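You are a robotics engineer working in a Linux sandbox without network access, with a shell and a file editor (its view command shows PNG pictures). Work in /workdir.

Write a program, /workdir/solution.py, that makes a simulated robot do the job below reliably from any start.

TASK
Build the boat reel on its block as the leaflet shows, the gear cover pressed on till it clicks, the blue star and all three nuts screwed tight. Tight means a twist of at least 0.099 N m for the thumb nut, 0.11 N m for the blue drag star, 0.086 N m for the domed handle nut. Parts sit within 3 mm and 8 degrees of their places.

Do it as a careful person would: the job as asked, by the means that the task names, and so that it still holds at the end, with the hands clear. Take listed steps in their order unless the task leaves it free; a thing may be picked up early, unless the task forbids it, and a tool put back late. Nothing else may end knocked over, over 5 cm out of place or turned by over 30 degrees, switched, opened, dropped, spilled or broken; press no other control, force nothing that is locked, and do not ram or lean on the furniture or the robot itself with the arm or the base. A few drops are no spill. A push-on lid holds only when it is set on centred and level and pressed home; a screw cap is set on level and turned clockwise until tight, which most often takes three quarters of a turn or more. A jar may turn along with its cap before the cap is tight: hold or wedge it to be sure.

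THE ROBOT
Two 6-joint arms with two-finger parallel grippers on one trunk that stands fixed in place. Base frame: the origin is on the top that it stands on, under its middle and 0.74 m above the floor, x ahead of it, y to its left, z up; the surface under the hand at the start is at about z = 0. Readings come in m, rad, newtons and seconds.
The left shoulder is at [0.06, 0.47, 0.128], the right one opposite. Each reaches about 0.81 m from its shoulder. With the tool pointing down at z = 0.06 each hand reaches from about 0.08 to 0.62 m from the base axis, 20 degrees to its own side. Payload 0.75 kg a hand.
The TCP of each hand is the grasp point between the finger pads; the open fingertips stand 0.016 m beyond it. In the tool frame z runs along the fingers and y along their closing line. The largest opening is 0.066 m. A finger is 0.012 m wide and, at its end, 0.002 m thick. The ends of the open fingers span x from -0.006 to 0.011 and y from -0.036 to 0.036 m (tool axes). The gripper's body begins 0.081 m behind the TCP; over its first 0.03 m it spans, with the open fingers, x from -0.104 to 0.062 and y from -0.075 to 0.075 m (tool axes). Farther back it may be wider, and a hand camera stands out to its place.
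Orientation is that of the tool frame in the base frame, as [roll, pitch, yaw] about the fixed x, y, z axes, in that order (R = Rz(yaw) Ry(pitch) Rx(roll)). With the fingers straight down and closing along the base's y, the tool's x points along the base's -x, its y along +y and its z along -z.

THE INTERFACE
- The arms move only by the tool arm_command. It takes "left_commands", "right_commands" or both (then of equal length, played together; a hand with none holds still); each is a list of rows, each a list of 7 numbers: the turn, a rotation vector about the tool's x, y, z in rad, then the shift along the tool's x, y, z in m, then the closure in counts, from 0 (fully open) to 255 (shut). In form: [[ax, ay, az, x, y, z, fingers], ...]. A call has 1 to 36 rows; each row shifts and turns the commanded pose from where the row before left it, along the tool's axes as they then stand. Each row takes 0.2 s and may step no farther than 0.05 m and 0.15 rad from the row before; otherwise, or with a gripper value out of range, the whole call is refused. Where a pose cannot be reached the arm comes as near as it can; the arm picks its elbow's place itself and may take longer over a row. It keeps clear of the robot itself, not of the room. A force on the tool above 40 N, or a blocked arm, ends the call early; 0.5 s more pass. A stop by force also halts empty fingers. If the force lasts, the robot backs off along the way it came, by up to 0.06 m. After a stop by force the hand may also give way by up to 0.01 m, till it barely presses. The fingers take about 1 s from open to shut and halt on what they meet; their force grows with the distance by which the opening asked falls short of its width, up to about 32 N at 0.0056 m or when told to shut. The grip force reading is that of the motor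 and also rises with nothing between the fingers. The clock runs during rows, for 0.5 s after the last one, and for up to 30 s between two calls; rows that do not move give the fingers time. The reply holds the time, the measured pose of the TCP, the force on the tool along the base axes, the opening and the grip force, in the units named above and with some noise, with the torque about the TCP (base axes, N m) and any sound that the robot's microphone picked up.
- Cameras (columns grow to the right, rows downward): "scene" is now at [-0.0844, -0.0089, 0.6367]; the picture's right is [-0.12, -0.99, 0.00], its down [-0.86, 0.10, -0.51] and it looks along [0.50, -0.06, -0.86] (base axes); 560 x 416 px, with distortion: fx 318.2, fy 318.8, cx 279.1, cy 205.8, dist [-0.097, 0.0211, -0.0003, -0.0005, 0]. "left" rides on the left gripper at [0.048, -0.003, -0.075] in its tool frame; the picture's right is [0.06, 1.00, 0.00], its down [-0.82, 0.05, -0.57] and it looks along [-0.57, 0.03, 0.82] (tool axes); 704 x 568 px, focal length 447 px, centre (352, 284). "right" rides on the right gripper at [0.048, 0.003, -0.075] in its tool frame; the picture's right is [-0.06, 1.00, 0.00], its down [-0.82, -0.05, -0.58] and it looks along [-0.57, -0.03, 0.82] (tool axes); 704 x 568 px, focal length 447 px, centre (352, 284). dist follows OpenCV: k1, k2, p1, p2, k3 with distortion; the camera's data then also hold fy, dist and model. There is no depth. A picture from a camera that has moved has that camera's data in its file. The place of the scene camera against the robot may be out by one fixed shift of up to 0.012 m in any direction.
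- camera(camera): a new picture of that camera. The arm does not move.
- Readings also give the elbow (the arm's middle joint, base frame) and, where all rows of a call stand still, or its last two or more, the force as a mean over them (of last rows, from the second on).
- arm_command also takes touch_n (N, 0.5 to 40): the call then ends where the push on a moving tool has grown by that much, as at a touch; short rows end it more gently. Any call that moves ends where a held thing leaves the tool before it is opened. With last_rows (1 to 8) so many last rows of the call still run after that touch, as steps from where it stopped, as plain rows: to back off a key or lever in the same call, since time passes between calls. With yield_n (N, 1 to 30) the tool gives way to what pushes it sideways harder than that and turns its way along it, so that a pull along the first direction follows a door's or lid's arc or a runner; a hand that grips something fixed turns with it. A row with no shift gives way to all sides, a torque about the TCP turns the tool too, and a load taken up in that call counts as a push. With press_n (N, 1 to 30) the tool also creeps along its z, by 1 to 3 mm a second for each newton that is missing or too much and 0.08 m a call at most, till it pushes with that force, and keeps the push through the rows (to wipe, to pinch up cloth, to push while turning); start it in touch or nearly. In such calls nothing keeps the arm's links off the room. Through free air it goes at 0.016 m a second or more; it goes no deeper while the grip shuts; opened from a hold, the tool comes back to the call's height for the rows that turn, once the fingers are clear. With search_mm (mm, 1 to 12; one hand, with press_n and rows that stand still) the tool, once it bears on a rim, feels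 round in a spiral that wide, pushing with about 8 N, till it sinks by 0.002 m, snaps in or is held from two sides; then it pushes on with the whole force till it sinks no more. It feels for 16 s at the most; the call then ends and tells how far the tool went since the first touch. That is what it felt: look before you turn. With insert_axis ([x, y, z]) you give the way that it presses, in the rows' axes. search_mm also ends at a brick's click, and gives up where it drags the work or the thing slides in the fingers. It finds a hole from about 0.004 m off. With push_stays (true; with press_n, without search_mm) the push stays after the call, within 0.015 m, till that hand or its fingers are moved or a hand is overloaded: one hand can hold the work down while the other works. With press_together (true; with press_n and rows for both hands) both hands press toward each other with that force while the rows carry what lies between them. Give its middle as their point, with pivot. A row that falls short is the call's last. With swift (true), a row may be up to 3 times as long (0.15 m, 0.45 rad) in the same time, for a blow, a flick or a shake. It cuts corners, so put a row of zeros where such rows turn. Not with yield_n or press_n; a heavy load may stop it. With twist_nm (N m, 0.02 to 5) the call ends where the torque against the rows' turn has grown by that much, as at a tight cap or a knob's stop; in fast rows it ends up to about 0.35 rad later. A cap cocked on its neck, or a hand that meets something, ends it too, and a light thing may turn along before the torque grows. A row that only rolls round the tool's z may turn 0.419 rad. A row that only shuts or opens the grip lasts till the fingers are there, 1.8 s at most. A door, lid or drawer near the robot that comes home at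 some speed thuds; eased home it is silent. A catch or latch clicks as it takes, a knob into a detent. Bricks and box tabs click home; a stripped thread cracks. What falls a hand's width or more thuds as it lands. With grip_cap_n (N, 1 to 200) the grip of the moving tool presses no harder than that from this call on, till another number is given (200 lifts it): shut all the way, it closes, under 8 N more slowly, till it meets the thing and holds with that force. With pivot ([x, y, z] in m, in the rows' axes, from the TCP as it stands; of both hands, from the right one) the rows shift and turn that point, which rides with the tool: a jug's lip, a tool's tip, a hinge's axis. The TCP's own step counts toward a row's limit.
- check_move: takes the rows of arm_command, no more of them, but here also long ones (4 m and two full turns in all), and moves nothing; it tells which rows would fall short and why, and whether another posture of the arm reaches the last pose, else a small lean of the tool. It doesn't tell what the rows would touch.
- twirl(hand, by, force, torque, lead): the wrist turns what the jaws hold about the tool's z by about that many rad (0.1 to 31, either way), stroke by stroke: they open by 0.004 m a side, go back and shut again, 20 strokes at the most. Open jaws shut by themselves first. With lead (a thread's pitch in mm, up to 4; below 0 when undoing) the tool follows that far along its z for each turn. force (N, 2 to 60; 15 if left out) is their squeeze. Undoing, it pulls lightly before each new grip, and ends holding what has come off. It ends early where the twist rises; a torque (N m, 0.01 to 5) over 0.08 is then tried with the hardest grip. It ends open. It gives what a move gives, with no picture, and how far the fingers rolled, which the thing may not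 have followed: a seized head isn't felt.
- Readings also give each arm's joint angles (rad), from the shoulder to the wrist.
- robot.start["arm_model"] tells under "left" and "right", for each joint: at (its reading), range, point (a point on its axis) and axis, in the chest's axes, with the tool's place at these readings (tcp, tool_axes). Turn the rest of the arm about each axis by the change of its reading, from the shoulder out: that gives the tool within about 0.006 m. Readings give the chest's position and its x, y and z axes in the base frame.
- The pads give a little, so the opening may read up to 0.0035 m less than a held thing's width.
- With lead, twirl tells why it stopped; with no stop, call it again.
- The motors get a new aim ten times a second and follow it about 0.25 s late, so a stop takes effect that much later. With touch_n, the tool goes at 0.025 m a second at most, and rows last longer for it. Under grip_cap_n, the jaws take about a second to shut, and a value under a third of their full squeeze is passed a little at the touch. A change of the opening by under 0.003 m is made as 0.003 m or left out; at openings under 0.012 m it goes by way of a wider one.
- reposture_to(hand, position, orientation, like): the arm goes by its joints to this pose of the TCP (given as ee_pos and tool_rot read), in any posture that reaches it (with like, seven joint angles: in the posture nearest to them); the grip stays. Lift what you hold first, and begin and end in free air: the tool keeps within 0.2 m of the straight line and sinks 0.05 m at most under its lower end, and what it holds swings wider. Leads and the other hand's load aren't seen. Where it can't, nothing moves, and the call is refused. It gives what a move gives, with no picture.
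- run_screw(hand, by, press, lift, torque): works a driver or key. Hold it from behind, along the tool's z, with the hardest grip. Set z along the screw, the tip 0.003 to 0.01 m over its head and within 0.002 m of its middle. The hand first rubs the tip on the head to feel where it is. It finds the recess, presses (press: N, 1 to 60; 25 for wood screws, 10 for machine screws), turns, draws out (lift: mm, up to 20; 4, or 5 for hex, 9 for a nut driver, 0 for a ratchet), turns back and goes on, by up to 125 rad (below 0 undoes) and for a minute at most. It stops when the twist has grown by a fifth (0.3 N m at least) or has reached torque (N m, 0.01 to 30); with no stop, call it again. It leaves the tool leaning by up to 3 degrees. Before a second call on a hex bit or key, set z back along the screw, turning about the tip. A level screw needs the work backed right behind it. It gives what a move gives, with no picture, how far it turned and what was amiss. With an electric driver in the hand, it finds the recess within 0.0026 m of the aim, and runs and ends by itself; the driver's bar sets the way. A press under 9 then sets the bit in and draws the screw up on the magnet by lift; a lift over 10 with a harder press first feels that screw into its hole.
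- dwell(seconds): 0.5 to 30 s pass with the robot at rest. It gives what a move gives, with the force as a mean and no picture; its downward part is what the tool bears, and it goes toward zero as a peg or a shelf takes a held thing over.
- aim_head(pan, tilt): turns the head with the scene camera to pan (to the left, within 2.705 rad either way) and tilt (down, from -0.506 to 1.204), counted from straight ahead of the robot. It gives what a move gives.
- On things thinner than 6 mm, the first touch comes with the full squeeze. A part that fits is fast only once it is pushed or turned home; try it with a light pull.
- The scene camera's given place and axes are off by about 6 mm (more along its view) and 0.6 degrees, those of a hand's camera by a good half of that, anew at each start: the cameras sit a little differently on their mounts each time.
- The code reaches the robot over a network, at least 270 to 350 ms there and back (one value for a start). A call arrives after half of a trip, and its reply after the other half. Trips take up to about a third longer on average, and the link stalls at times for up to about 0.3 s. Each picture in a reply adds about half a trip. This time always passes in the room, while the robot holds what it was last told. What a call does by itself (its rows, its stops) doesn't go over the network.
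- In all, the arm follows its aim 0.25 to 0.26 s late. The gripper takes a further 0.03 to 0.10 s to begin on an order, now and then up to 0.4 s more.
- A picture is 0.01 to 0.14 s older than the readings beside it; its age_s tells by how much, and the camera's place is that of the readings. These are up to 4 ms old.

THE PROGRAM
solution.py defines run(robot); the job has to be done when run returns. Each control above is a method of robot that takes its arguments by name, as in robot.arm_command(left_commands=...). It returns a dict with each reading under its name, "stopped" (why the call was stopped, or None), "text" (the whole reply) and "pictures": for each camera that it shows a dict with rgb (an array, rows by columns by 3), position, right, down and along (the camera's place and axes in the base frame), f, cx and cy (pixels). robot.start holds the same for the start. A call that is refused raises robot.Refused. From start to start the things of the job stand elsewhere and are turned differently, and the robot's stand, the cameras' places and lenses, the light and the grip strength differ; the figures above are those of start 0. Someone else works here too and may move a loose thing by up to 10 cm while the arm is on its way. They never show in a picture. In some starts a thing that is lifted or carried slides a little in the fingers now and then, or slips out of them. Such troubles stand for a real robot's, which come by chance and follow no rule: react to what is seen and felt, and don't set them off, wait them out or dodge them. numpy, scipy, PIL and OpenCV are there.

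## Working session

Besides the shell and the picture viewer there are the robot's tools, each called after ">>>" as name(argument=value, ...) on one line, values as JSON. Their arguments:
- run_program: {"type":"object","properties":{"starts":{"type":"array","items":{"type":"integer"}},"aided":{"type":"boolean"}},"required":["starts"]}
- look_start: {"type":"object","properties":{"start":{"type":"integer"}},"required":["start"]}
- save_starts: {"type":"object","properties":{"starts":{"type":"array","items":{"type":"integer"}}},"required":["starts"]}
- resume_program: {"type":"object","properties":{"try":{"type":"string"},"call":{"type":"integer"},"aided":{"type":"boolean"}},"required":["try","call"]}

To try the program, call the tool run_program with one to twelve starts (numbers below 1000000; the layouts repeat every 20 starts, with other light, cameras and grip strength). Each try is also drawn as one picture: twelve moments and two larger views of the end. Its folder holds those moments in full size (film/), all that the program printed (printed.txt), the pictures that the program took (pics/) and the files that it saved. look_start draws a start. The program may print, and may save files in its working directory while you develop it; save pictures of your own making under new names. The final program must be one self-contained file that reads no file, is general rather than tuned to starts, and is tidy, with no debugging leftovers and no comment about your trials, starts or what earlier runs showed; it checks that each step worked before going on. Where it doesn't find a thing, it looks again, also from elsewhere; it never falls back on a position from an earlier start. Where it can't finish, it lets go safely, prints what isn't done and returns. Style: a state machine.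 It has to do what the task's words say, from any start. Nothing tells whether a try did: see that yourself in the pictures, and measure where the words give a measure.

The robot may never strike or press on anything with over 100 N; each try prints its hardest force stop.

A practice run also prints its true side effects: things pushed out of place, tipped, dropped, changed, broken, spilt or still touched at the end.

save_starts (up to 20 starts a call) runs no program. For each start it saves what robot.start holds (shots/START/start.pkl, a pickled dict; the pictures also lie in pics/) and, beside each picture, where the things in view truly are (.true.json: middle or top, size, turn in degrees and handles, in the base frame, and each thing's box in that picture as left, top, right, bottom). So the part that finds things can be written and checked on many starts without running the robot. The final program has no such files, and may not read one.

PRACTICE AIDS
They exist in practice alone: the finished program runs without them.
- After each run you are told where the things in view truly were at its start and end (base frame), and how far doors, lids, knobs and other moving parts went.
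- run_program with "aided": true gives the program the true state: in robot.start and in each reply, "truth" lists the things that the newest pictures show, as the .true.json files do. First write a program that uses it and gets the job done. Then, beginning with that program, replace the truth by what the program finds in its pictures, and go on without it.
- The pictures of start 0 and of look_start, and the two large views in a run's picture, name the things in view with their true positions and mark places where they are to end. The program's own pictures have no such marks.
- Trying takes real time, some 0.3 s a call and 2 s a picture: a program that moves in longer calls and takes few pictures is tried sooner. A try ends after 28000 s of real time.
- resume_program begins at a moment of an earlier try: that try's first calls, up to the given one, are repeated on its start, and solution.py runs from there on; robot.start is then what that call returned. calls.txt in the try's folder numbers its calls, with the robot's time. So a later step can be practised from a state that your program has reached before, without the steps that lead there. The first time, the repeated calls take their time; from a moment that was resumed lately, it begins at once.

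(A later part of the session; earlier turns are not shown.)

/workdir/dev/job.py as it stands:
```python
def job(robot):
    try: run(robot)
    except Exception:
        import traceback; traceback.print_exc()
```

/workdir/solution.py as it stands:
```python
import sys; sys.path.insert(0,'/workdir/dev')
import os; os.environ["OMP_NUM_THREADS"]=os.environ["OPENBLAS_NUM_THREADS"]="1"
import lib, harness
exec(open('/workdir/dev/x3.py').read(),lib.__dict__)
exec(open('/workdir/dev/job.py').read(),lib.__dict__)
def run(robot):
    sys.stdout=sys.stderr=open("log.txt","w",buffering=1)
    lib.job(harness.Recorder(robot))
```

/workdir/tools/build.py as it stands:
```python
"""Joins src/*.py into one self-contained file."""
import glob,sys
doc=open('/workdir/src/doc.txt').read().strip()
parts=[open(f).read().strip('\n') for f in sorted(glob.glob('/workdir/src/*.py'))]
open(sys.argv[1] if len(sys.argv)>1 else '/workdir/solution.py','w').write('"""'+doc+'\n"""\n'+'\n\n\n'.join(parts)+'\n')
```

```bash
cd /workdir && sed -n 1900,2403p ck/built_038.py
```

```text
    def lowest(self, up):
        """The least height, from up on, at which the fingers that hold the part stay clear of all else."""
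        tool = self.holding(up)
        room = self.cell.terrain(self.part).headroom(self.kind.fingers, tool.p[None], tool.R[None], (1,))[0][0]
        return up + np.clip(1 * MM - room, 0, SLACK)

    def look(self):
        view = self.cell.look(self.arm)
        share, length = view.support[self.part]
        may_slide = self.held or (self.part.carrier is self.cell.frame and self.kind.twins != ROUND)
        if may_slide and share < 0.62 and length > 8:
            self.refind(view)
        elif self.part in view.absent:
            raise Trouble(f"the {self.kind.name} is not where it was")

    def slides(self):
        """Poses that the part may have slid to: between the fingers, or round its pin."""
        if not self.held:
            return [self.part.pose * Pose(R=rot_z(spin * DEG)) for spin in range(-36, 37, 6)]
        pad = self.arm.pose * Pose(np.array([2.5, 0, 12]) * MM)
        ways = [*itertools.product((-3.5, 0, 3.5), (-3, 0, 3, 6), range(-24, 25, 12)),
                *((0, 0, side * turn) for side in (1, -1) for turn in (36, 48, 60))]
        return [pad * Pose(np.array([x, 0, z]) * MM, rot_y(turn * DEG) @ rot_z(spin * DEG)) * pad.inv() * self.part.pose
                for x, z, turn in ways for spin in ((0,) if self.kind.twins == ROUND else (0, -7, 7))]

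    def refind(self, view):
        """The part fits the picture poorly: see whether it has slid to where it fits clearly better."""
        part, known = self.part, [body for body in self.cell.bodies() if body is not self.part]
        fits = [Sighting(self.kind, pose, k > 0, [view], known) for k, pose in enumerate([part.pose] + self.slides())]
        best = max(fits, key=lambda fit: fit.worth - 0.08 * fit.tipped)
        if best.worth > FAINT and (best.tipped or part in view.absent):
            part.place.value = part.carrier.pose.inv() * best.pose
            self.cell.belief.forget(part.place, spread(1, 2))
            self.cell.look(self.arm)
        elif view.support[part][0] < 0.38:
            self.puzzles += 1
            raise Trouble(f"the {self.kind.name} is not to be made out")

    def check(self):
        if self.arm.stopped or (self.part.carrier is self.arm and not self.held):
            raise Trouble(f"the move with the {self.kind.name} was cut short")

    def opening(self, tool):
        """The widest handy gap for which the fingers have room at this tool pose."""
        terrain = self.cell.terrain(self.part)
        for spare in (14, 11, 8, 6):
            gap = min(self.width + spare * MM, OPEN)
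            if terrain.headroom(finger_points(self.width, gap), tool.p[None], tool.R[None], (3,))[0][0] > 0.9 * MM:
                break
        return gap

    def reach(self, goal, gap):
        """Come down to a tool pose, which goal() gives anew after each look, with the fingers that far apart."""
        def over(up):
            return goal().shifted(up * approach(goal().R))

        self.cell.travel(self.arm, over(HOVER))
        self.arm.grip(gap, 0)
        for up, pace in ((0.4 * HOVER, 0.01), (0, 0.005)):
            self.look()
            self.arm.go(over(up), pace=pace)
            self.check()

    def close(self):
        self.arm.grip(0)
        if not self.firm:
            raise Trouble(f"the fingers did not close on the {self.kind.name}")

    def pick(self, likeness, hold):
        arm, part = self.arm, self.part
        part.place.value, self.width, self.origin = likeness, hold.width, likeness * hold
        self.reach(lambda: part.pose * hold, self.opening(self.origin))
        self.look()
        arm.settle(part.pose * hold, TIP * UP, 0.6 * MM, 3)
        self.close()
        part.hand_to(arm)
        part.loosen(0.7, 1.5, 0.4)
        self.look()
        self.rise(0.025)
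        self.check()
        part.loosen(0.4, 1, 0.3)
        self.look()

    def rise(self, way):
        self.arm.go(self.arm.pose.shifted(way * approach(self.arm.pose.R)), pace=0.008)

    def carry(self, up):
        """Bring the part over its place. Tells whether it still lies in the fingers as before."""
        before, self.steady = self.part.place.value, None
        self.cell.travel(self.arm, self.holding(up + 12 * MM))
        self.check()
        self.part.loosen(0.6, 1.5, 0.4)
        self.look()
        slide = before.inv() * self.part.place.value
        if np.linalg.norm(slide(self.kind.grip) - self.kind.grip) > 2 * MM or slide.tilt > 4 * DEG:
            return False
        self.arm.go(self.holding(up + 1 * MM), pace=0.005)
        self.check()
        self.part.loosen(0.2, 0.5)
        self.look()
        return True

    def centre(self, up):
        """Hold the part exactly over its place."""
        for _ in range(3):
            self.arm.settle(self.holding(up), self.part.place.value.p, 0.35 * MM, 4)
            self.check()
            self.look()
            if np.linalg.norm(self.offset.p[:2]) < 0.45 * MM:
                break

    def lower(self, up):
        """Lower the part to about that height, a short way at a time, as long as it follows."""
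        count = math.ceil(max(self.height - up - 3 * MM, 0) / (15 * MM))
        for step in np.linspace(self.height, up, count + 1)[1:]:
            self.arm.go(self.holding(step), pace=2.5 * MM, free=False)
            self.check()
            if self.height > step + 6 * MM:
                break

    def ease_down(self, up):
        """Lower the part by its last few millimetres, as straight as the arm can."""
        point = self.part.place.value.p
        if 0.5 * MM < self.height - up < 12 * MM:
            self.arm.edge(self.holding(up)(point) - self.arm.pose(point), point=point, free=False)
            self.check()

    def press(self, force, **options):
        """Push straight down on the part's place."""
        axis = self.arm.pose.R.T @ -self.place.R[:, 2]
        self.arm.send([self.arm.still] * (2 if options else 15), press_n=force, insert_axis=axis.tolist(), **options)
        self.part.loosen(0.7, 2)
        self.cell.jolt()
        if not self.home:
            self.look()

    def slide_on(self):
        """Lower the part along its pin. It is centred over each rim, and feels for the way where it catches there."""
        seat = self.seat
        self.centre(seat.top + 2 * MM)
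        self.steady, leave = self.holding(0).R, self.lowest(seat.leave)
        for rim in seat.rims:
            if self.height > rim + 5 * MM:
                self.lower(rim + 3 * MM)
                self.centre(rim + 2 * MM)
            self.ease_down(max(rim - 5 * MM, leave - 1.5 * MM))
            self.pass_down(max(rim - 1.7 * MM, leave + 1 * MM))
        self.lower(leave + 2 * MM)
        self.ease_down(leave - 1 * MM * bool(self.kind.torque))
        if self.kind.torque:
            self.pass_down(leave + 2.5 * MM)

    def pass_down(self, height):
        """See to it that the part is below that height, and upright."""
        if self.height > height:
            self.press(6, search_mm=2)
        if self.height > height or self.offset.tilt > 7 * DEG:
            raise Trouble(f"the {self.kind.name} does not go on to its pin")

    def set_down(self):
        """Stand or lay the part on the board, and see where it has come to rest."""
        part, middle = self.part, self.kind.middle
        self.ease_down(self.lowest(-1 * MM))
        self.let_go()
        R = turn_between(part.pose.R @ self.target.R[2], UP) @ part.pose.R
        part.place.value = Pose(np.r_[part.pose(middle)[:2], self.target(middle)[2]] - R @ middle, R)
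        self.cell.belief.forget(part.place, spread(1.2, 1, 0.4, 3))
        self.look()

    def let_go(self):
        """Open the fingers and rise clear of the part."""
        self.arm.grip(self.opening(self.arm.pose), 1)
        if self.part.carrier is self.arm:
            self.part.hand_to(self.seat and self.cell.frame)
        self.rise(0.03)

    def lift_off(self):
        """Raise the held part, so far that it is off its pin if it was on it."""
        near = self.seat and np.linalg.norm(self.offset.p[:2]) < 0.02
        self.rise(max(self.seat.top - self.height if near else 0, 0) + 0.012)

    def put_back(self):
        """Let the part go just over where it was taken from, however it lies in the fingers."""
        points = (self.origin * self.part.place.value)(self.part.shape.skin)
        up = max((self.cell.terrain().height(points) - points[:, 2]).max(), 0) + 1 * MM
        self.seat = None
        self.cell.travel(self.arm, self.origin.shifted((up + HOVER) * UP))
        self.arm.go(self.origin.shifted(up * UP), pace=0.005, free=False)
        self.let_go()

    def withdraw(self):
        """Get the hand clear of whatever it has shut on."""
        if self.arm.closure == 255:
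            self.arm.grip(self.arm.gap + 8 * MM, 1)
        self.rise(0.035)

    def hints(self):
        """Hosts and places on them where the part may be once it is out of the hand: on its pin, level or wedged, or where it lay."""
        frame, hints = self.cell.frame, [(self.cell.board, [self.rest])]
        if not self.seat:
            return hints
        seat, heights = frame.pose.inv() * self.place, np.arange(0, self.seat.top + 2 * MM, 3 * MM)
        yaws = [self.offset.yaw + turn for turn in (0, -0.3, 0.3, -0.6, 0.6)][:1 if self.kind.twins == ROUND else None]
        tilts = [rot(rot_z(way * DEG)[0] * tilt * DEG) for tilt, step in ((12, 60), (28, 45)) for way in range(0, 360, step)]
        return [(frame, [seat * Pose(up * UP, rot_z(yaw)) for up in heights for yaw in yaws]),
                (frame, [seat * Pose(up * UP, R @ rot_z(yaws[0])) for up in heights[1::2] for R in tilts])] + hints

    def leave_seated(self):
        """Let go, and see whether the part has come to lie on its seat."""
        part = self.part
        self.let_go()
        part.place.value = self.cell.frame.pose.inv() * self.place * Pose(R=rot_z(self.offset.yaw))
        self.cell.belief.forget(part.place, spread(0.5, 1, 1.5, 2))
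        self.cell.jolt()
        self.look()
        if not self.cell.sits_on(part, self.seat, SEATED):
            raise Trouble(f"the {self.kind.name} does not sit on its seat")

    def snap_on(self):
        """Press the cover home till it clicks: in the grip first, then with the fingertips on its top."""
        arm, part = self.arm, self.part
        for force in (20, 24):
            if self.held and not self.home:
                self.press(force)
        if not self.home:
            if self.held:
                self.let_go()
            top = (self.kind.height + 3 * MM) * UP
            R = upright(arm, part.pose(top), TIP * UP)[1]
            R = R @ rot_z(wrap(Pose(R=R @ DOWN).yaw - part.pose.yaw, math.pi))
            self.reach(lambda: Pose(part.pose(top) - R @ (TIP * UP), R), 0.025)
            self.press(30)
            self.rise(0.035)
        if not self.home:
            raise Trouble(f"the {self.kind.name} has not clicked")

    def _rolled(self, R, roll, pivot, sunk=0.0):
        """The tool rolled from the orientation R, with its point pivot on the part's axis."""
        R = R @ rot_z(roll)
        return Pose(self.place([0, 0, max(self.height - sunk, 0) + self.kind.grip[2]]) - R @ pivot, R)

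    def _stroke(self, poses, twist):
        """Turn the nut by leading the tool through the poses. Tells whether the twist stopped it."""
        arm, part, first, roll = self.arm, self.part, self.arm.pose, self.arm.roll
        arm.drive([arm.joints_for(pose.p, pose.R) for pose in poses], free=False, rest=3, twist_nm=twist)
        turned = arm.roll - roll + wrap(-Pose(R=arm.pose.R @ first.R.T).yaw - arm.roll + roll)
        sunk = min(turned * PITCH / (2 * math.pi), max(self.height, 0))
        part.place.value *= Pose(-sunk * UP, rot_z(-turned))
        part.loosen(0.2, 0.5, 0.5, 4)
        self.cell.jolt()
        if arm.stopped and "torque" not in arm.stopped:
            raise Trouble(f"the stroke with the {self.kind.name} was cut short")
        return bool(arm.stopped)

    def _regrip(self, R, roll, pivot):
        """Open, go round the nut to about that roll and take it anew."""
        arm, kind, centred = self.arm, self.kind, pivot * [1, 0, 1]
        gap = min(2 * kind.radius + 10 * MM, OPEN)
        if kind.twins != ROUND:
            roll += wrap(Pose(R=R @ rot_z(roll) @ DOWN).yaw - self.part.pose.yaw + 0.3, 2 * math.pi / kind.twins) - 0.3
        if np.linalg.norm(arm.pose(pivot) - self._rolled(R, roll, pivot)(pivot)) > 0.015:
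            self.reach(lambda: self._rolled(R, roll, pivot), gap)
        else:
            arm.grip(gap, 0)
            if abs(roll - arm.roll) > 0.3:
                arm.settle(self._rolled(R, arm.roll, centred).shifted(3 * MM * UP), centred, 1 * MM, 2)
                arm.roll_to(roll)
        self.look()
        arm.settle(self._rolled(R, roll, pivot), pivot, 0.8 * MM, 3)
        self.close()

    def screw(self):
        """Turn the nut down its thread in long strokes, make sure of the stop, then tighten it twice.

        Each stroke has a fresh grip, except on a star that is down: that can no longer turn to meet the fingers.
        """
        arm, part, kind = self.arm, self.part, self.kind
        if self.held:
            part.hand_to(self.cell.frame)
            axis = Pose(part.pose.p, self.place.R)
            poses = (axis * Pose(-turn * PITCH / (2 * math.pi) * UP, rot_z(-turn)) * axis.inv() * arm.pose
                     for turn in np.arange(0.144, LONG_STROKE, 0.144))
            poses = list(itertools.takewhile(lambda pose: arm.room(pose.p, pose.R) > 0.01, poses))
            if len(poses) > 2:
                self._stroke(poses, 1.5 * kind.torque)
        pivot = np.array([0.5 * MM, -kind.grip[1], TIP - kind.depth * MM])
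        R = upright(arm, self.place((self.seat.leave / 2 + kind.grip[2]) * UP), pivot)[1]
        stops, long_strokes = 0, 0
        while stops < 4:
            long_strokes += not stops
            if long_strokes > 16:
                raise Trouble(f"the {kind.name} does not get tight")
            if not (stops and kind.twins != ROUND and self.height < 1.7 * MM and arm.roll < LAST_ROLL - SHORT_STROKE):
                pivot[0] = 2.5 * MM if stops else 0.5 * MM
                self._regrip(R, arm.roll if stops and arm.roll < 1.2 else FIRST_ROLL, pivot)
            way, step = (SHORT_STROKE, 0.06) if stops else (min(LONG_STROKE, LAST_ROLL - arm.roll), 0.144)
            stopped = self._stroke([self._rolled(R, arm.roll + turn, pivot, turn * PITCH / (2 * math.pi))
                                    for turn in np.arange(step, way, step)], (1.3 if stops < 2 else 2.1) * kind.torque)
            stops = stops + 1 if stopped or stops >= 2 else 0


# ---------------------------------------------------------------- the job, as a state machine

State = enum.Enum("State", "SET_UP SEARCH CHOOSE PICK CARRY SET_DOWN FIT PRESS SCREW CHECK RECOVER FINISH END")

PATIENCE = 10


class Job:
    """Each state is a method that gives the next state. Trouble in any of them leads to RECOVER."""

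    def __init__(self, robot):
        self.robot, self.cell = robot, None
        self.todo, self.awkward = list(SEATS), None
        self.hand, self.plan, self.grasp = None, None, None
        self.views, self.hints, self.lost_at = [], [], None
        self.troubles, self.picks, self.carries, self.shun = 0, 0, 0, []

    def run(self):
        state = State.SET_UP
        while state is not State.END:
            try:
                state = getattr(self, state.name.lower())()
            except (Trouble, self.robot.Refused) as trouble:
                print(f"{state.name}: {trouble}")
                self.troubles += 1
                state = State.END if state is State.FINISH else State.RECOVER if self.troubles < PATIENCE else State.FINISH
        left = [seat.kind for seat in self.todo]
        print("Not done: " + ", ".join(left) if left else "The reel is built.")

    def set_up(self):
        """Find the board, and learn the errors of both arms and their cameras."""
        cell = Cell(self.robot)
        cell.find_board()
        self.views = [view for arm in cell.arms for view in cell.calibrate(arm)]
        self.cell = cell
        return State.SEARCH

    def search(self):
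        """Look for the parts whose place is not known; a second time more thoroughly."""
        cell = self.cell
        for thorough in (False, True):
            search = Search(cell, self.lost_at, thorough)
            for view in self.views:
                search.study(view)
            for kind, host, places in self.hints + [(kind, cell.board, [kind.stand]) for kind in cell.missing if kind.stand]:
                if search.lacks(kind):
                    search.expect(kind, host, places)
            search.run()
            self.views = []
            if not cell.missing or (self.awkward is not None and self.loose(self.todo[0])):
                break
        self.hints = [hint for hint in self.hints if hint[0] in cell.missing]
        return State.CHOOSE

    def loose(self, seat):
        return [part for part in self.cell.parts if part.kind.name == seat.kind and not part.seat]

    def choose(self):
        """Decide on the next part and how to take it."""
        cell, self.hand = self.cell, None
        if not self.todo:
            return State.FINISH
        seat, gone = self.todo[0], [part for part in cell.parts if part.doubts >= 2 and not part.seat]
        if gone:
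            return self.give_up(gone[0], [(cell.board, [gone[0].pose])])
        if not self.loose(seat):
            self.troubles += 2
            raise Trouble(f"the {seat.kind} is not to be found")
        if self.awkward is None:
            self.awkward = [part for part in cell.parts if cell.hard_to_get_later(part)]
        while self.awkward:
            part = self.awkward.pop()
            if part in cell.parts and self.plan_for([part], cell.seat_for(part), straight=False):
                return State.PICK
        for part in self.loose(seat):
            state = self.go_on_from_pin(part, seat)
            if state:
                return state
        self.picks += 1
        if self.picks > 14 or not self.plan_for(self.loose(seat), seat):
            raise Trouble(f"there is no way to take the {seat.kind}")
        return State.PICK

    def give_up(self, part, hints):
        """Forget where the part is. The search will try the hints first."""
        self.lost_at = part.pose(part.kind.middle)
        self.hints += [(part.kind, host, places) for host, places in hints
                       if np.linalg.norm((host.pose(places[0].p) - part.pose.p)[:2]) < 0.04]
        self.cell.lose(part)
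        return State.SEARCH

    def plan_for(self, parts, seat, straight=True):
        """Plan for the easiest of the parts. Tells whether there is a way."""
        cell, options = self.cell, []
        for part in parts:
            plan = Plan(cell.arms, cell.terrain(part), part.kind, seat, cell.place_of(seat), straight)
            grasp = plan.grasp(part.pose, self.shun)
            options += [(plan, grasp, part)] * bool(grasp)
        if options:
            self.plan, self.grasp, part = min(options, key=lambda option: option[0].cost)
            self.hand = Handling(cell, self.grasp[0], part)
        return bool(options)

    def go_on_from_pin(self, part, seat):
        """The state to go on with if the part is far enough down its pin already."""
        cell, fastened = self.cell, part.kind.torque or part.kind.snaps
        if not cell.sits_on(part, seat, seat.leave + SEATED if fastened else SEATED):
            return None
        part.hand_to(cell.frame)
        if not fastened:
            return self.mounted(part)
        self.hand = Handling(cell, min(cell.arms, key=lambda arm: upright(arm, part.pose(part.kind.grip), TIP * UP)[0]), part)
        self.hand.seat = seat
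        return State.SCREW if part.kind.torque else State.PRESS

    def pick(self):
        self.carries = 0
        self.hand.pick(*self.grasp[1:])
        return State.CARRY

    def carry(self):
        """Bring the part over its pin, or over a place from where it can be taken better."""
        hand = self.hand
        self.carries += 1
        self.plan.straight &= self.carries < 4
        way = self.plan.destination(hand.arm, hand.part.place.value.inv())
        if not way or self.carries > 6:
            hand.put_back()
            raise Trouble(f"the {hand.kind.name} lay badly in the fingers")
        hand.seat, hand.target = way
        if not hand.carry(hand.seat.top + 2 * MM if hand.seat else 4 * MM):
            return State.CARRY
        return State.FIT if hand.seat else State.SET_DOWN

    def set_down(self):
        self.hand.set_down()
        return State.CHOOSE

    def fit(self):
        hand = self.hand
        hand.slide_on()
        return State.SCREW if hand.kind.torque else State.PRESS if hand.kind.snaps else State.CHECK

    def press(self):
        self.hand.snap_on()
        return State.CHECK

    def screw(self):
        self.hand.screw()
        return State.CHECK

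    def check(self):
        """Let go, and count the part as mounted once it is seen on its seat."""
        self.hand.leave_seated()
        return self.mounted(self.hand.part)

    def mounted(self, part):
        self.cell.mount(part, self.todo.pop(0))
        self.troubles, self.picks, self.shun = 0, 0, []
        for arm in self.cell.arms:
            arm.clicked = False
        return State.CHOOSE

    def recover(self):
        """Go on with a part that is still in the hand; otherwise get clear and look for it anew."""
        cell, hand = self.cell, self.hand
        if not cell:
            return State.SET_UP
        if not hand:
            return State.SEARCH
        arm, part = hand.arm, hand.part
        if hand.origin and part.carrier is None and (arm.stopped or np.linalg.norm(arm.pose.p - hand.origin.p) < 0.01):
            self.shun.append((arm, hand.origin.R))
        if part.carrier is arm and hand.home:
            return State.CHECK
        if part.carrier is arm:
            arm.grip(0)
        if hand.held:
            hand.lift_off()
        if hand.held and hand.firm:
            return State.CARRY
        if hand.held:
            hand.put_back()
        self.hand, state = None, self.give_up(part, hand.hints())
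        hand.withdraw()
        return state

    def finish(self):
        """Empty the hands and take them away."""
        hand = self.hand
        if hand and hand.held:
            hand.lift_off()
            hand.put_back()
        elif hand:
            hand.withdraw()
        if self.cell and self.cell.working:
            self.cell.travel(self.cell.working, self.cell.parking(self.cell.working))
        return State.END


def run(robot):
    Job(robot).run()
```

```bash
cd /workdir && python tools/build.py && cp -r src ck/src_038 && python -m pyflakes solution.py 2>&1 | head; python -c "import solution; print('ok')"; grep -n "open(\|truth\|aided" solution.py | head; md5sum solution.py
```

```text
python3.13: No module named pyflakes
ok
1821:        def is_open(point, view):
1826:        self.leads = [lead for lead in self.leads if is_open(*lead[1:])]
0e3618f52f95d8d98f117cd8f6e74d9a  solution.py
```

>>> run_program(starts=[80,81,82,83,84,85,86,87,88,89,90,91])

```text
start 80: the program ran to its end; ended at 2049 s after 891 calls; force stops 0; side effects: none; picture: runs/038_start80/film.png
truly, at the start (base frame, m): spool with yellow line middle [0.159, 0.206, 0.034], turned 8.0 degrees; side plate middle [0.29, 0.128, 0.053], turned -90.0 degrees; steel pinion middle [0.379, -0.131, 0.021], turned 68.0 degrees; brass main gear middle [0.38, 0.12, 0.019], turned -90.0 degrees; black drag disc middle [0.375, 0.035, 0.023], turned -90.0 degrees; steel drag disc middle [0.375, -0.05, 0.023], turned -90.0 degrees; brass spacer sleeve middle [0.324, -0.324, 0.022], turned -74.0 degrees; crank handle middle [0.37, -0.2, 0.034], turned -90.0 degrees; thumb nut middle [0.305, 0.257, 0.008], turned -80.0 degrees; thumb nut middle [0.265, 0.275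, 0.008], turned -56.0 degrees; black gear cover middle [0.267, -0.337, 0.021], turned -90.0 degrees; blue drag star middle [0.19, -0.246, 0.026], turned -90.0 degrees; domed handle nut middle [0.1, -0.223, 0.007], turned -4.0 degrees; boat reel frame middle [0.23, -0.058, 0.061], turned -90.0 degrees; boat reel board middle [0.29, -0.05, 0.013], turned -90.0 degrees; boat reel leaflet middle [0.56, -0.033, 0.133], turned -88.0 degrees
truly, at the end (base frame, m): spool with yellow line middle [0.231, -0.05, 0.063], turned -37.0 degrees; side plate middle [0.232, -0.062, 0.117], turned -89.0 degrees; steel pinion middle [0.231, -0.049, 0.099], turned 67.0 degrees; brass main gear middle [0.232, -0.074, 0.097], turned -179.0 degrees; steel drag disc middle [0.232, -0.075, 0.107], turned 46.0 degrees; brass spacer sleeve middle [0.232, -0.075, 0.117], turned 3.0 degrees; crank handle middle [0.232, -0.075, 0.151], turned -90.0 degrees; thumb nut middle [0.253, -0.026, 0.1], turned 45.0 degrees; thumb nut middle [0.209, -0.026, 0.1], turned -20.0 degrees; black gear cover middle [0.232, -0.068, 0.104], turned -89.0 degrees; blue drag star middle [0.231, -0.074, 0.131], turned 130.0 degrees; domed handle nut middle [0.232, -0.075, 0.148], turned -108.0 degrees
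The reel is built.

start 81: the program ran to its end; ended at 1981 s after 862 calls; force stops 0; side effects: none; picture: runs/038_start81/film.png
truly, at the start (base frame, m): spool with yellow line middle [0.269, 0.352, 0.026], turned 131.0 degrees; side plate middle [0.29, 0.228, 0.053], turned -90.0 degrees; steel pinion middle [0.339, 0.032, 0.021], turned 171.0 degrees; brass main gear middle [0.38, 0.22, 0.019], turned -90.0 degrees; black drag disc middle [0.375, 0.135, 0.023], turned -90.0 degrees; steel drag disc middle [0.375, 0.05, 0.023], turned -90.0 degrees; brass spacer sleeve middle [0.238, -0.244, 0.008], turned 63.0 degrees; crank handle middle [0.37, -0.1, 0.034], turned -90.0 degrees; thumb nut middle [0.336, 0.335, 0.007], turned 180.0 degrees; thumb nut middle [0.435, 0.295, 0.022], turned -167.0 degrees; black gear cover middle [0.375, -0.215, 0.025], turned 93.0 degrees; blue drag star middle [0.19, -0.146, 0.026], turned -90.0 degrees; domed handle nut middle [0.3, -0.248, 0.007], turned 158.0 degrees; boat reel frame middle [0.23, 0.042, 0.061], turned -90.0 degrees; boat reel board middle [0.29, 0.05, 0.013], turned -90.0 degrees; boat reel leaflet middle [0.565, 0.049, 0.133], turned -88.0 degrees
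truly, at the end (base frame, m): spool with yellow line middle [0.23, 0.051, 0.063], turned 133.0 degrees; side plate middle [0.23, 0.038, 0.117], turned -90.0 degrees; crank handle middle [0.23, 0.026, 0.151], turned -90.0 degrees; thumb nut middle [0.208, 0.074, 0.1], turned 129.0 degrees; thumb nut middle [0.252, 0.074, 0.1], turned -1.0 degrees; black gear cover middle [0.23, 0.032, 0.104], turned -90.0 degrees; blue drag star middle [0.231, 0.027, 0.131], turned 66.0 degrees; domed handle nut middle [0.23, 0.025, 0.148], turned 70.0 degrees
SCREW: the fingers did not close on the drag star
The reel is built.

start 82: the program ran to its end; ended at 2044 s after 876 calls; force stops 0; side effects: none; picture: runs/038_start82/film.png
truly, at the start (base frame, m): spool with yellow line middle [0.113, 0.278, 0.026], turned -108.0 degrees; side plate middle [0.29, 0.178, 0.053], turned -90.0 degrees; steel pinion middle [0.356, -0.069, 0.021], turned -148.0 degrees; brass main gear middle [0.38, 0.17, 0.019], turned -90.0 degrees; black drag disc middle [0.375, 0.085, 0.023], turned -90.0 degrees; steel drag disc middle [0.375, 0.0, 0.023], turned -90.0 degrees; brass spacer sleeve middle [0.303, -0.262, 0.022], turned -141.0 degrees; crank handle middle [0.37, -0.15, 0.034], turned -90.0 degrees; thumb nut middle [0.234, 0.274, 0.022], turned -179.0 degrees; thumb nut middle [0.423, 0.152, 0.022], turned -40.0 degrees; black gear cover middle [0.213, -0.305, 0.011], turned 161.0 degrees; blue drag star middle [0.19, -0.196, 0.026], turned -90.0 degrees; domed handle nut middle [0.122, -0.196, 0.007], turned 45.0 degrees; boat reel frame middle [0.23, -0.008, 0.061], turned -90.0 degrees; boat reel board middle [0.29, 0.0, 0.013], turned -90.0 degrees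; boat reel leaflet middle [0.572, 0.016, 0.133], turned -89.0 degrees
truly, at the end (base frame, m): spool with yellow line middle [0.23, 0.0, 0.063], turned -45.0 degrees; side plate middle [0.231, -0.011, 0.117], turned -89.0 degrees; steel pinion middle [0.23, 0.001, 0.099], turned -155.0 degrees; brass main gear middle [0.231, -0.024, 0.097], turned -29.0 degrees; black drag disc middle [0.231, -0.024, 0.103], turned 136.0 degrees; steel drag disc middle [0.231, -0.024, 0.107], turned -89.0 degrees; crank handle middle [0.231, -0.024, 0.151], turned 90.0 degrees; thumb nut middle [0.252, 0.024, 0.1], turned 85.0 degrees; thumb nut middle [0.208, 0.024, 0.1], turned -150.0 degrees; black gear cover middle [0.231, -0.018, 0.104], turned -89.0 degrees; blue drag star middle [0.232, -0.024, 0.131], turned -13.0 degrees; domed handle nut middle [0.231, -0.024, 0.148], turned -73.0 degrees
PICK: the thumb nut is not where it was
The reel is built.

start 83: the program ran to its end; ended at 2265 s after 977 calls; force stops 0; side effects: none; picture: runs/038_start83/film.png
truly, at the start (base frame, m): spool with yellow line middle [0.141, 0.334, 0.02], turned 88.0 degrees; side plate middle [0.24, 0.178, 0.053], turned -90.0 degrees; steel pinion middle [0.3, 0.049, 0.021], turned 58.0 degrees; brass main gear middle [0.33, 0.17, 0.019], turned -90.0 degrees; black drag disc middle [0.325, 0.085, 0.023], turned -90.0 degrees; steel drag disc middle [0.325, 0.0, 0.023], turned -90.0 degrees; brass spacer sleeve middle [0.169, 0.085, 0.022], turned 119.0 degrees; crank handle middle [0.32, -0.15, 0.034], turned -90.0 degrees; thumb nut middle [0.072, -0.122, 0.008], turned -120.0 degrees; thumb nut middle [0.12, 0.303, 0.008], turned -149.0 degrees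; black gear cover middle [0.263, -0.303, 0.018], turned 103.0 degrees; blue drag star middle [0.14, -0.196, 0.026], turned -90.0 degrees; domed handle nut middle [0.093, -0.078, 0.021], turned -177.0 degrees; boat reel frame middle [0.18, -0.008, 0.061], turned -90.0 degrees; boat reel board middle [0.24, 0.0, 0.013], turned -90.0 degrees; boat reel leaflet middle [0.518, -0.056, 0.133], turned -93.0 degrees
truly, at the end (base frame, m): spool with yellow line middle [0.18, 0.001, 0.063], turned -75.0 degrees; side plate middle [0.181, -0.012, 0.117], turned -90.0 degrees; steel drag disc middle [0.181, -0.026, 0.107], turned -15.0 degrees; brass spacer sleeve middle [0.181, -0.025, 0.117], turned 128.0 degrees; crank handle middle [0.181, -0.026, 0.151], turned -92.0 degrees; thumb nut middle [0.202, 0.023, 0.1], turned -8.0 degrees; thumb nut middle [0.158, 0.023, 0.1], turned 97.0 degrees; black gear cover middle [0.181, -0.019, 0.104], turned -91.0 degrees; blue drag star middle [0.179, -0.026, 0.131], turned -162.0 degrees; domed handle nut middle [0.181, -0.025, 0.148], turned -39.0 degrees
The reel is built.

start 84: the program ran to its end; ended at 2145 s after 965 calls; force stops 0; side effects: none; picture: runs/038_start84/film.png
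truly, at the start (base frame, m): spool with yellow line middle [0.062, 0.232, 0.02], turned 111.0 degrees; side plate middle [0.24, 0.178, 0.053], turned -90.0 degrees; steel pinion middle [0.362, 0.102, 0.021], turned 124.0 degrees; brass main gear middle [0.33, 0.17, 0.019], turned -90.0 degrees; black drag disc middle [0.325, 0.085, 0.023], turned -90.0 degrees; steel drag disc middle [0.325, 0.0, 0.023], turned -90.0 degrees; brass spacer sleeve middle [0.095, 0.15, 0.022], turned -58.0 degrees; crank handle middle [0.32, -0.15, 0.034], turned -90.0 degrees; thumb nut middle [0.21, 0.321, 0.008], turned 101.0 degrees; thumb nut middle [0.423, 0.04, 0.008], turned 64.0 degrees; black gear cover middle [0.171, -0.283, 0.022], turned 62.0 degrees; blue drag star middle [0.14, -0.196, 0.026], turned -90.0 degrees; domed handle nut middle [0.091, -0.026, 0.021], turned -139.0 degrees
truly, at the end (base frame, m): spool with yellow line middle [0.18, 0.001, 0.063], turned -174.0 degrees; side plate middle [0.18, -0.012, 0.117], turned -91.0 degrees; steel drag disc middle [0.18, -0.025, 0.107], turned 105.0 degrees; brass spacer sleeve middle [0.18, -0.024, 0.117], turned -27.0 degrees; crank handle middle [0.18, -0.025, 0.151], turned 89.0 degrees; thumb nut middle [0.202, 0.024, 0.1], turned 103.0 degrees; thumb nut middle [0.158, 0.024, 0.1], turned 87.0 degrees; black gear cover middle [0.18, -0.018, 0.104], turned -90.0 degrees; blue drag star middle [0.179, -0.026, 0.131], turned -132.0 degrees; domed handle nut middle [0.18, -0.025, 0.148], turned 132.0 degrees
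The reel is built.

start 85: the program ran to its end; ended at 1986 s after 898 calls; force stops 0; side effects: none; picture: runs/038_start85/film.png
truly, at the start (base frame, m): spool with yellow line middle [0.234, 0.262, 0.02], turned 136.0 degrees; side plate middle [0.29, 0.128, 0.053], turned -90.0 degrees; steel pinion middle [0.412, -0.086, 0.021], turned -72.0 degrees; brass main gear middle [0.38, 0.12, 0.019], turned -90.0 degrees; black drag disc middle [0.375, 0.035, 0.023], turned -90.0 degrees; steel drag disc middle [0.375, -0.05, 0.023], turned -90.0 degrees; brass spacer sleeve middle [0.272, -0.231, 0.022], turned -118.0 degrees; crank handle middle [0.37, -0.2, 0.034], turned -90.0 degrees; thumb nut middle [0.3, 0.215, 0.022], turned 178.0 degrees; thumb nut middle [0.426, 0.076, 0.022], turned -134.0 degrees; black gear cover middle [0.096, -0.22, 0.011], turned -29.0 degrees; blue drag star middle [0.19, -0.246, 0.026], turned -90.0 degrees; domed handle nut middle [0.428, -0.219, 0.021], turned 153.0 degrees; boat reel frame middle [0.23, -0.058, 0.061], turned -90.0 degrees; boat reel board middle [0.29, -0.05, 0.013], turned -90.0 degrees; boat reel leaflet middle [0.561, -0.103, 0.133], turned -91.0 degrees
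truly, at the end (base frame, m): spool with yellow line middle [0.232, -0.047, 0.063], turned 63.0 degrees; side plate middle [0.233, -0.06, 0.117], turned -87.0 degrees; brass main gear middle [0.234, -0.073, 0.097], turned -72.0 degrees; black drag disc middle [0.233, -0.072, 0.103], turned -87.0 degrees; steel drag disc middle [0.233, -0.073, 0.107], turned 153.0 degrees; crank handle middle [0.233, -0.072, 0.151], turned 92.0 degrees; thumb nut middle [0.253, -0.023, 0.1], turned 42.0 degrees; thumb nut middle [0.209, -0.025, 0.1], turned -172.0 degrees; black gear cover middle [0.233, -0.066, 0.104], turned -87.0 degrees; blue drag star middle [0.232, -0.072, 0.131], turned 162.0 degrees; domed handle nut middle [0.233, -0.073, 0.148], turned -93.0 degrees
PICK: the sleeve is not where it was
The reel is built.

start 86: the program ran to its end; ended at 2164 s after 968 calls; force stops 0; side effects: none; picture: runs/038_start86/film.png
truly, at the start (base frame, m): spool with yellow line middle [0.145, 0.175, 0.034], turned -90.0 degrees; side plate middle [0.24, 0.228, 0.053], turned -90.0 degrees; steel pinion middle [0.285, 0.107, 0.021], turned 125.0 degrees; brass main gear middle [0.33, 0.22, 0.019], turned -90.0 degrees; black drag disc middle [0.325, 0.135, 0.023], turned -90.0 degrees; steel drag disc middle [0.325, 0.05, 0.023], turned -90.0 degrees; brass spacer sleeve middle [0.267, -0.246, 0.008], turned 61.0 degrees; crank handle middle [0.32, -0.1, 0.034], turned -90.0 degrees; thumb nut middle [0.276, 0.309, 0.022], turned 153.0 degrees; thumb nut middle [0.08, 0.319, 0.007], turned -88.0 degrees; black gear cover middle [0.061, -0.182, 0.018], turned 175.0 degrees; blue drag star middle [0.14, -0.146, 0.026], turned -90.0 degrees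; domed handle nut middle [0.213, -0.237, 0.007], turned -130.0 degrees; boat reel leaflet middle [0.51, -0.001, 0.133], turned -90.0 degrees; boat reel board middle [0.24, 0.05, 0.013], turned -90.0 degrees; boat reel frame middle [0.18, 0.042, 0.061], turned -90.0 degrees
truly, at the end (base frame, m): spool with yellow line middle [0.179, 0.051, 0.063], turned 164.0 degrees; side plate middle [0.179, 0.039, 0.117], turned -91.0 degrees; crank handle middle [0.179, 0.026, 0.151], turned 88.0 degrees; thumb nut middle [0.202, 0.073, 0.1], turned 158.0 degrees; thumb nut middle [0.158, 0.073, 0.1], turned 165.0 degrees; black gear cover middle [0.179, 0.032, 0.104], turned -91.0 degrees; blue drag star middle [0.178, 0.025, 0.131], turned -145.0 degrees; domed handle nut middle [0.179, 0.026, 0.148], turned 83.0 degrees
FIT: the side plate does not go on to its pin
CARRY: the crank lay badly in the fingers
The reel is built.

start 87: the program ran to its end; ended at 2124 s after 926 calls; force stops 0; side effects: none; picture: runs/038_start87/film.png
truly, at the start (base frame, m): spool with yellow line middle [0.111, 0.158, 0.034], turned 142.0 degrees; side plate middle [0.24, 0.178, 0.053], turned -90.0 degrees; steel pinion middle [0.289, 0.037, 0.021], turned -51.0 degrees; brass main gear middle [0.33, 0.17, 0.019], turned -90.0 degrees; black drag disc middle [0.325, 0.085, 0.023], turned -90.0 degrees; steel drag disc middle [0.325, 0.0, 0.023], turned -90.0 degrees; brass spacer sleeve middle [0.085, -0.285, 0.007], turned -27.0 degrees; crank handle middle [0.32, -0.15, 0.034], turned -90.0 degrees; thumb nut middle [0.338, 0.249, 0.022], turned -150.0 degrees; thumb nut middle [0.074, 0.272, 0.008], turned -29.0 degrees; black gear cover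 middle [0.277, -0.295, 0.019], turned -40.0 degrees; blue drag star middle [0.14, -0.196, 0.026], turned -90.0 degrees; domed handle nut middle [0.219, -0.137, 0.021], turned -18.0 degrees; boat reel board middle [0.24, 0.0, 0.013], turned -90.0 degrees; boat reel leaflet middle [0.518, 0.056, 0.133], turned -94.0 degrees; boat reel frame middle [0.18, -0.008, 0.061], turned -90.0 degrees
truly, at the end (base frame, m): spool with yellow line middle [0.18, 0.0, 0.063], turned 92.0 degrees; side plate middle [0.181, -0.012, 0.117], turned -90.0 degrees; steel pinion middle [0.181, 0.001, 0.099], turned -70.0 degrees; brass main gear middle [0.182, -0.026, 0.097], turned 75.0 degrees; black drag disc middle [0.181, -0.026, 0.103], turned 166.0 degrees; crank handle middle [0.181, -0.025, 0.151], turned 90.0 degrees; thumb nut middle [0.202, 0.023, 0.1], turned 132.0 degrees; thumb nut middle [0.158, 0.023, 0.1], turned -135.0 degrees; black gear cover middle [0.181, -0.019, 0.104], turned -89.0 degrees; blue drag star middle [0.18, -0.026, 0.131], turned -130.0 degrees; domed handle nut middle [0.181, -0.025, 0.148], turned -167.0 degrees
PICK: the thumb nut is not where it was
PICK: the crank is not where it was
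The reel is built.

start 88: the program ran to its end; ended at 2206 s after 959 calls; force stops 0; side effects: none; picture: runs/038_start88/film.png
truly, at the start (base frame, m): spool with yellow line middle [0.045, -0.122, 0.02], turned 92.0 degrees; side plate middle [0.24, 0.228, 0.053], turned -90.0 degrees; steel pinion middle [0.255, 0.15, 0.021], turned -90.0 degrees; brass main gear middle [0.33, 0.22, 0.019], turned -90.0 degrees; black drag disc middle [0.325, 0.135, 0.023], turned -90.0 degrees; steel drag disc middle [0.325, 0.05, 0.023], turned -90.0 degrees; brass spacer sleeve middle [0.114, -0.195, 0.022], turned 120.0 degrees; crank handle middle [0.32, -0.1, 0.034], turned -90.0 degrees; thumb nut middle [0.366, 0.102, 0.022], turned -37.0 degrees; thumb nut middle [0.059, 0.273, 0.008], turned 66.0 degrees; black gear cover middle [0.374, -0.132, 0.025], turned -85.0 degrees; blue drag star middle [0.14, -0.146, 0.026], turned -90.0 degrees; domed handle nut middle [0.248, -0.115, 0.021], turned -156.0 degrees; boat reel board middle [0.24, 0.05, 0.013], turned -90.0 degrees; boat reel frame middle [0.18, 0.042, 0.061], turned -90.0 degrees; boat reel leaflet middle [0.52, 0.047, 0.133], turned -89.0 degrees
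truly, at the end (base frame, m): spool with yellow line middle [0.18, 0.05, 0.063], turned 16.0 degrees; side plate middle [0.181, 0.038, 0.117], turned -90.0 degrees; steel pinion middle [0.18, 0.05, 0.099], turned 8.0 degrees; brass main gear middle [0.181, 0.025, 0.097], turned -105.0 degrees; black drag disc middle [0.181, 0.025, 0.103], turned 45.0 degrees; steel drag disc middle [0.181, 0.024, 0.107], turned 116.0 degrees; crank handle middle [0.181, 0.024, 0.151], turned -89.0 degrees; thumb nut middle [0.202, 0.073, 0.1], turned 130.0 degrees; thumb nut middle [0.158, 0.073, 0.1], turned 11.0 degrees; black gear cover middle [0.181, 0.031, 0.104], turned -90.0 degrees; blue drag star middle [0.18, 0.024, 0.131], turned -119.0 degrees; domed handle nut middle [0.181, 0.025, 0.148], turned 177.0 degrees
The reel is built.

start 89: the program ran to its end; ended at 1963 s after 871 calls; force stops 0; side effects: none; picture: runs/038_start89/film.png
truly, at the start (base frame, m): spool with yellow line middle [0.356, 0.252, 0.034], turned 134.0 degrees; side plate middle [0.24, 0.178, 0.053], turned -90.0 degrees; steel pinion middle [0.36, 0.049, 0.021], turned 8.0 degrees; brass main gear middle [0.33, 0.17, 0.019], turned -90.0 degrees; black drag disc middle [0.325, 0.085, 0.023], turned -90.0 degrees; steel drag disc middle [0.325, 0.0, 0.023], turned -90.0 degrees; brass spacer sleeve middle [0.351, -0.218, 0.022], turned 159.0 degrees; crank handle middle [0.32, -0.15, 0.034], turned -90.0 degrees; thumb nut middle [0.124, 0.314, 0.008], turned -153.0 degrees; thumb nut middle [0.201, 0.297, 0.008], turned -128.0 degrees; black gear cover middle [0.135, -0.288, 0.02], turned 54.0 degrees; blue drag star middle [0.14, -0.196, 0.026], turned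 -90.0 degrees; domed handle nut middle [0.197, -0.32, 0.007], turned 60.0 degrees; boat reel leaflet middle [0.525, -0.061, 0.133], turned -92.0 degrees; boat reel board middle [0.24, 0.0, 0.013], turned -90.0 degrees; boat reel frame middle [0.18, -0.008, 0.061], turned -90.0 degrees
truly, at the end (base frame, m): spool with yellow line middle [0.18, 0.001, 0.063], turned 147.0 degrees; side plate middle [0.18, -0.012, 0.117], turned -90.0 degrees; steel pinion middle [0.181, 0.0, 0.099], turned -97.0 degrees; brass main gear middle [0.18, -0.025, 0.097], turned 16.0 degrees; black drag disc middle [0.18, -0.026, 0.103], turned 105.0 degrees; crank handle middle [0.18, -0.025, 0.151], turned -89.0 degrees; thumb nut middle [0.158, 0.023, 0.1], turned -140.0 degrees; thumb nut middle [0.202, 0.024, 0.1], turned -139.0 degrees; black gear cover middle [0.18, -0.019, 0.104], turned -90.0 degrees; blue drag star middle [0.18, -0.026, 0.131], turned -101.0 degrees; domed handle nut middle [0.18, -0.025, 0.148], turned 134.0 degrees
The reel is built.

start 90: the program ran to its end; ended at 1853 s after 819 calls; force stops 0; side effects: none; picture: runs/038_start90/film.png
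truly, at the start (base frame, m): spool with yellow line middle [0.108, 0.193, 0.034], turned -117.0 degrees; side plate middle [0.24, 0.228, 0.053], turned -90.0 degrees; steel pinion middle [0.365, -0.026, 0.021], turned -38.0 degrees; brass main gear middle [0.33, 0.22, 0.019], turned -90.0 degrees; black drag disc middle [0.325, 0.135, 0.023], turned -90.0 degrees; steel drag disc middle [0.325, 0.05, 0.023], turned -90.0 degrees; brass spacer sleeve middle [0.094, -0.049, 0.022], turned -100.0 degrees; crank handle middle [0.32, -0.1, 0.034], turned -90.0 degrees; thumb nut middle [0.249, 0.348, 0.007], turned -180.0 degrees; thumb nut middle [0.371, 0.153, 0.022], turned -162.0 degrees; black gear cover middle [0.12, -0.241, 0.02], turned 43.0 degrees; blue drag star middle [0.14, -0.146, 0.026], turned -90.0 degrees; domed handle nut middle [0.226, -0.098, 0.021], turned 46.0 degrees; boat reel frame middle [0.18, 0.042, 0.061], turned -90.0 degrees; boat reel board middle [0.24, 0.05, 0.013], turned -90.0 degrees; boat reel leaflet middle [0.51, 0.025, 0.133], turned -88.0 degrees
truly, at the end (base frame, m): spool with yellow line middle [0.18, 0.051, 0.063], turned 122.0 degrees; side plate middle [0.18, 0.038, 0.117], turned -90.0 degrees; steel pinion middle [0.181, 0.051, 0.099], turned -69.0 degrees; brass main gear middle [0.181, 0.026, 0.097], turned 180.0 degrees; black drag disc middle [0.18, 0.025, 0.103], turned -106.0 degrees; steel drag disc middle [0.18, 0.025, 0.107], turned 164.0 degrees; brass spacer sleeve middle [0.18, 0.025, 0.117], turned -134.0 degrees; crank handle middle [0.18, 0.026, 0.151], turned 90.0 degrees; thumb nut middle [0.158, 0.074, 0.1], turned -46.0 degrees; black gear cover middle [0.18, 0.032, 0.104], turned -90.0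 degrees; blue drag star middle [0.179, 0.025, 0.131], turned -143.0 degrees; domed handle nut middle [0.18, 0.025, 0.148], turned 69.0 degrees
The reel is built.

start 91: the program ran to its end; ended at 2053 s after 901 calls; force stops 0; side effects: none; picture: runs/038_start91/film.png
truly, at the start (base frame, m): spool with yellow line middle [0.133, 0.336, 0.02], turned 53.0 degrees; side plate middle [0.24, 0.178, 0.053], turned -90.0 degrees; steel pinion middle [0.271, -0.048, 0.021], turned -102.0 degrees; brass main gear middle [0.33, 0.17, 0.019], turned -90.0 degrees; black drag disc middle [0.325, 0.085, 0.023], turned -90.0 degrees; steel drag disc middle [0.325, 0.0, 0.023], turned -90.0 degrees; brass spacer sleeve middle [0.053, -0.142, 0.008], turned -76.0 degrees; crank handle middle [0.32, -0.15, 0.034], turned -90.0 degrees; thumb nut middle [0.171, 0.264, 0.022], turned -13.0 degrees; thumb nut middle [0.236, 0.264, 0.022], turned 97.0 degrees; black gear cover middle [0.167, -0.342, 0.011], turned 174.0 degrees; blue drag star middle [0.14, -0.196, 0.026], turned -90.0 degrees; domed handle nut middle [0.193, -0.111, 0.021], turned -99.0 degrees; boat reel frame middle [0.18, -0.008, 0.061], turned -90.0 degrees; boat reel board middle [0.24, 0.0, 0.013], turned -90.0 degrees; boat reel leaflet middle [0.527, 0.044, 0.133], turned -89.0 degrees
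truly, at the end (base frame, m): spool with yellow line middle [0.18, 0.0, 0.063], turned -108.0 degrees; side plate middle [0.18, -0.012, 0.117], turned -90.0 degrees; steel pinion middle [0.18, 0.001, 0.099], turned -66.0 degrees; brass main gear middle [0.18, -0.024, 0.097], turned -60.0 degrees; black drag disc middle [0.18, -0.025, 0.103], turned 0.0 degrees; crank handle middle [0.18, -0.024, 0.151], turned 90.0 degrees; thumb nut middle [0.202, 0.024, 0.1], turned 4.0 degrees; thumb nut middle [0.158, 0.024, 0.1], turned -167.0 degrees; black gear cover middle [0.18, -0.018, 0.104], turned -90.0 degrees; blue drag star middle [0.18, -0.026, 0.131], turned -110.0 degrees; domed handle nut middle [0.18, -0.025, 0.148], turned -78.0 degrees
PICK: the move with the gear cover was cut short
PICK: the arm was stopped on its way
The reel is built.
```

View /workdir/runs/038_start90/film.png

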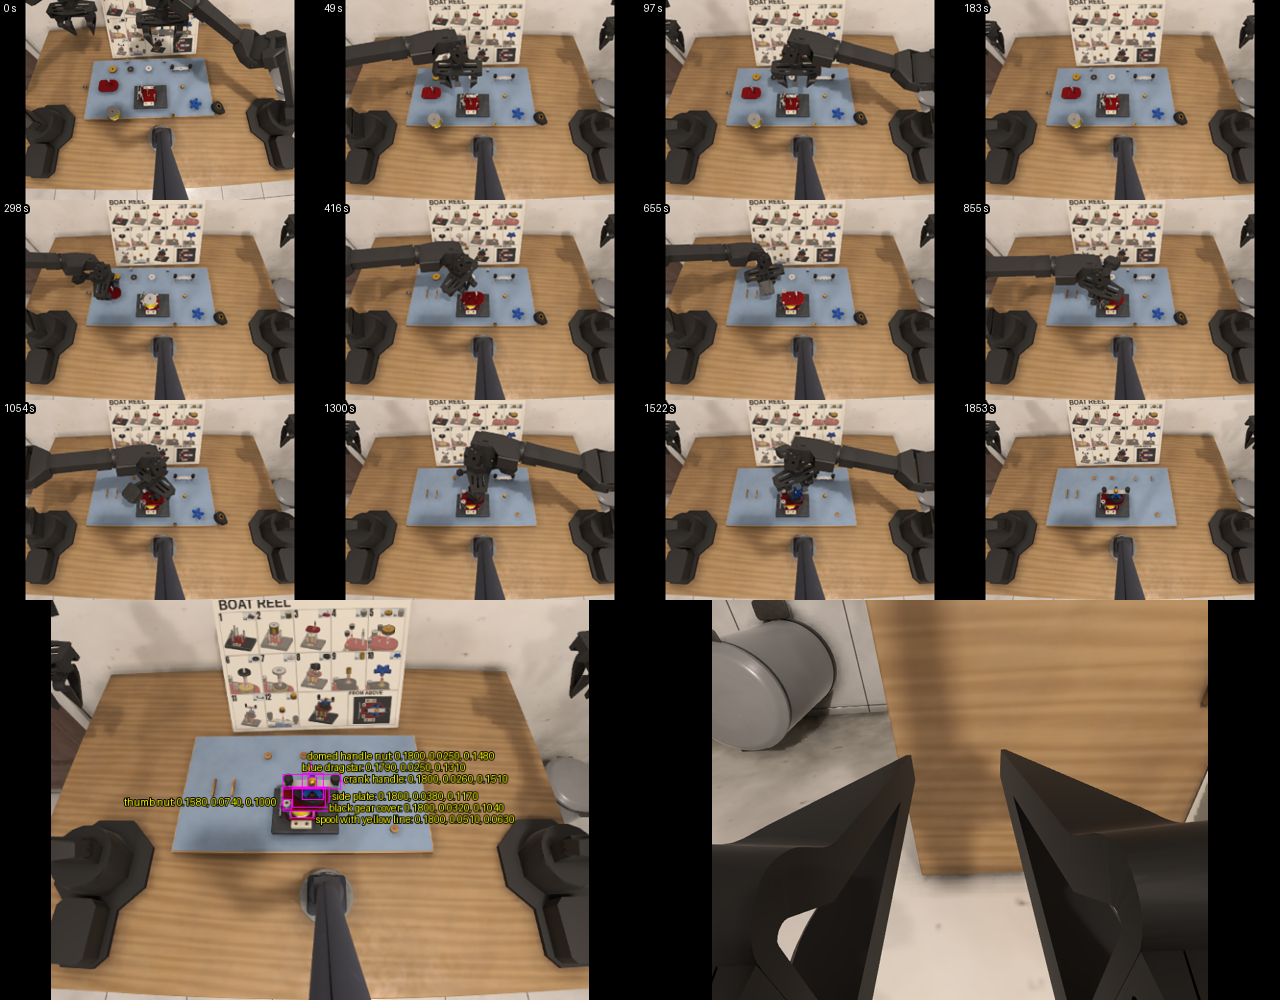

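```bash
cd /workdir && ls runs/038_start90 runs/038_start90/film && ls runs/038_start90/pics | wc -l && ls runs/038_start90/pics | tail -6 && tail -30 runs/038_start90/calls.txt | cut -c1-260; df -h /workdir | tail -1
```

```text
runs/038_start90:
calls.txt
film
film.png
pics
printed.txt
solution.py

runs/038_start90/film:
00_0s.png
01_49s.png
02_97s.png
03_183s.png
04_298s.png
05_416s.png
06_655s.png
07_855s.png
08_1054s.png
09_1300s.png
10_1522s.png
11_1853s.png
416
865_right.json
865_right.png
873_right.json
873_right.png
880_right.json
880_right.png
790 1804.3 s camera
791 1806.9 s arm_command
792 1808.6 s arm_command
793 1810.1 s arm_command
794 1811.2 s reposture_to
795 1812.4 s arm_command
796 1812.8 s camera
797 1815.0 s arm_command
798 1816.6 s arm_command
799 1818.3 s arm_command
800 1819.6 s arm_command
801 1820.7 s reposture_to
802 1822.0 s arm_command
803 1822.4 s camera
804 1824.5 s arm_command
805 1826.2 s arm_command
806 1827.9 s arm_command
807 1829.5 s arm_command
808 1830.9 s arm_command
809 1832.0 s reposture_to
810 1833.5 s arm_command
811 1833.8 s camera
812 1836.0 s arm_command
813 1837.7 s arm_command
814 1839.1 s arm_command
815 1840.2 s reposture_to
816 1841.7 s arm_command
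817 1844.4 s arm_command
818 1844.7 s camera
819 1852.7 s arm_command
/dev/vda        252G   20G   62G  24% /
```

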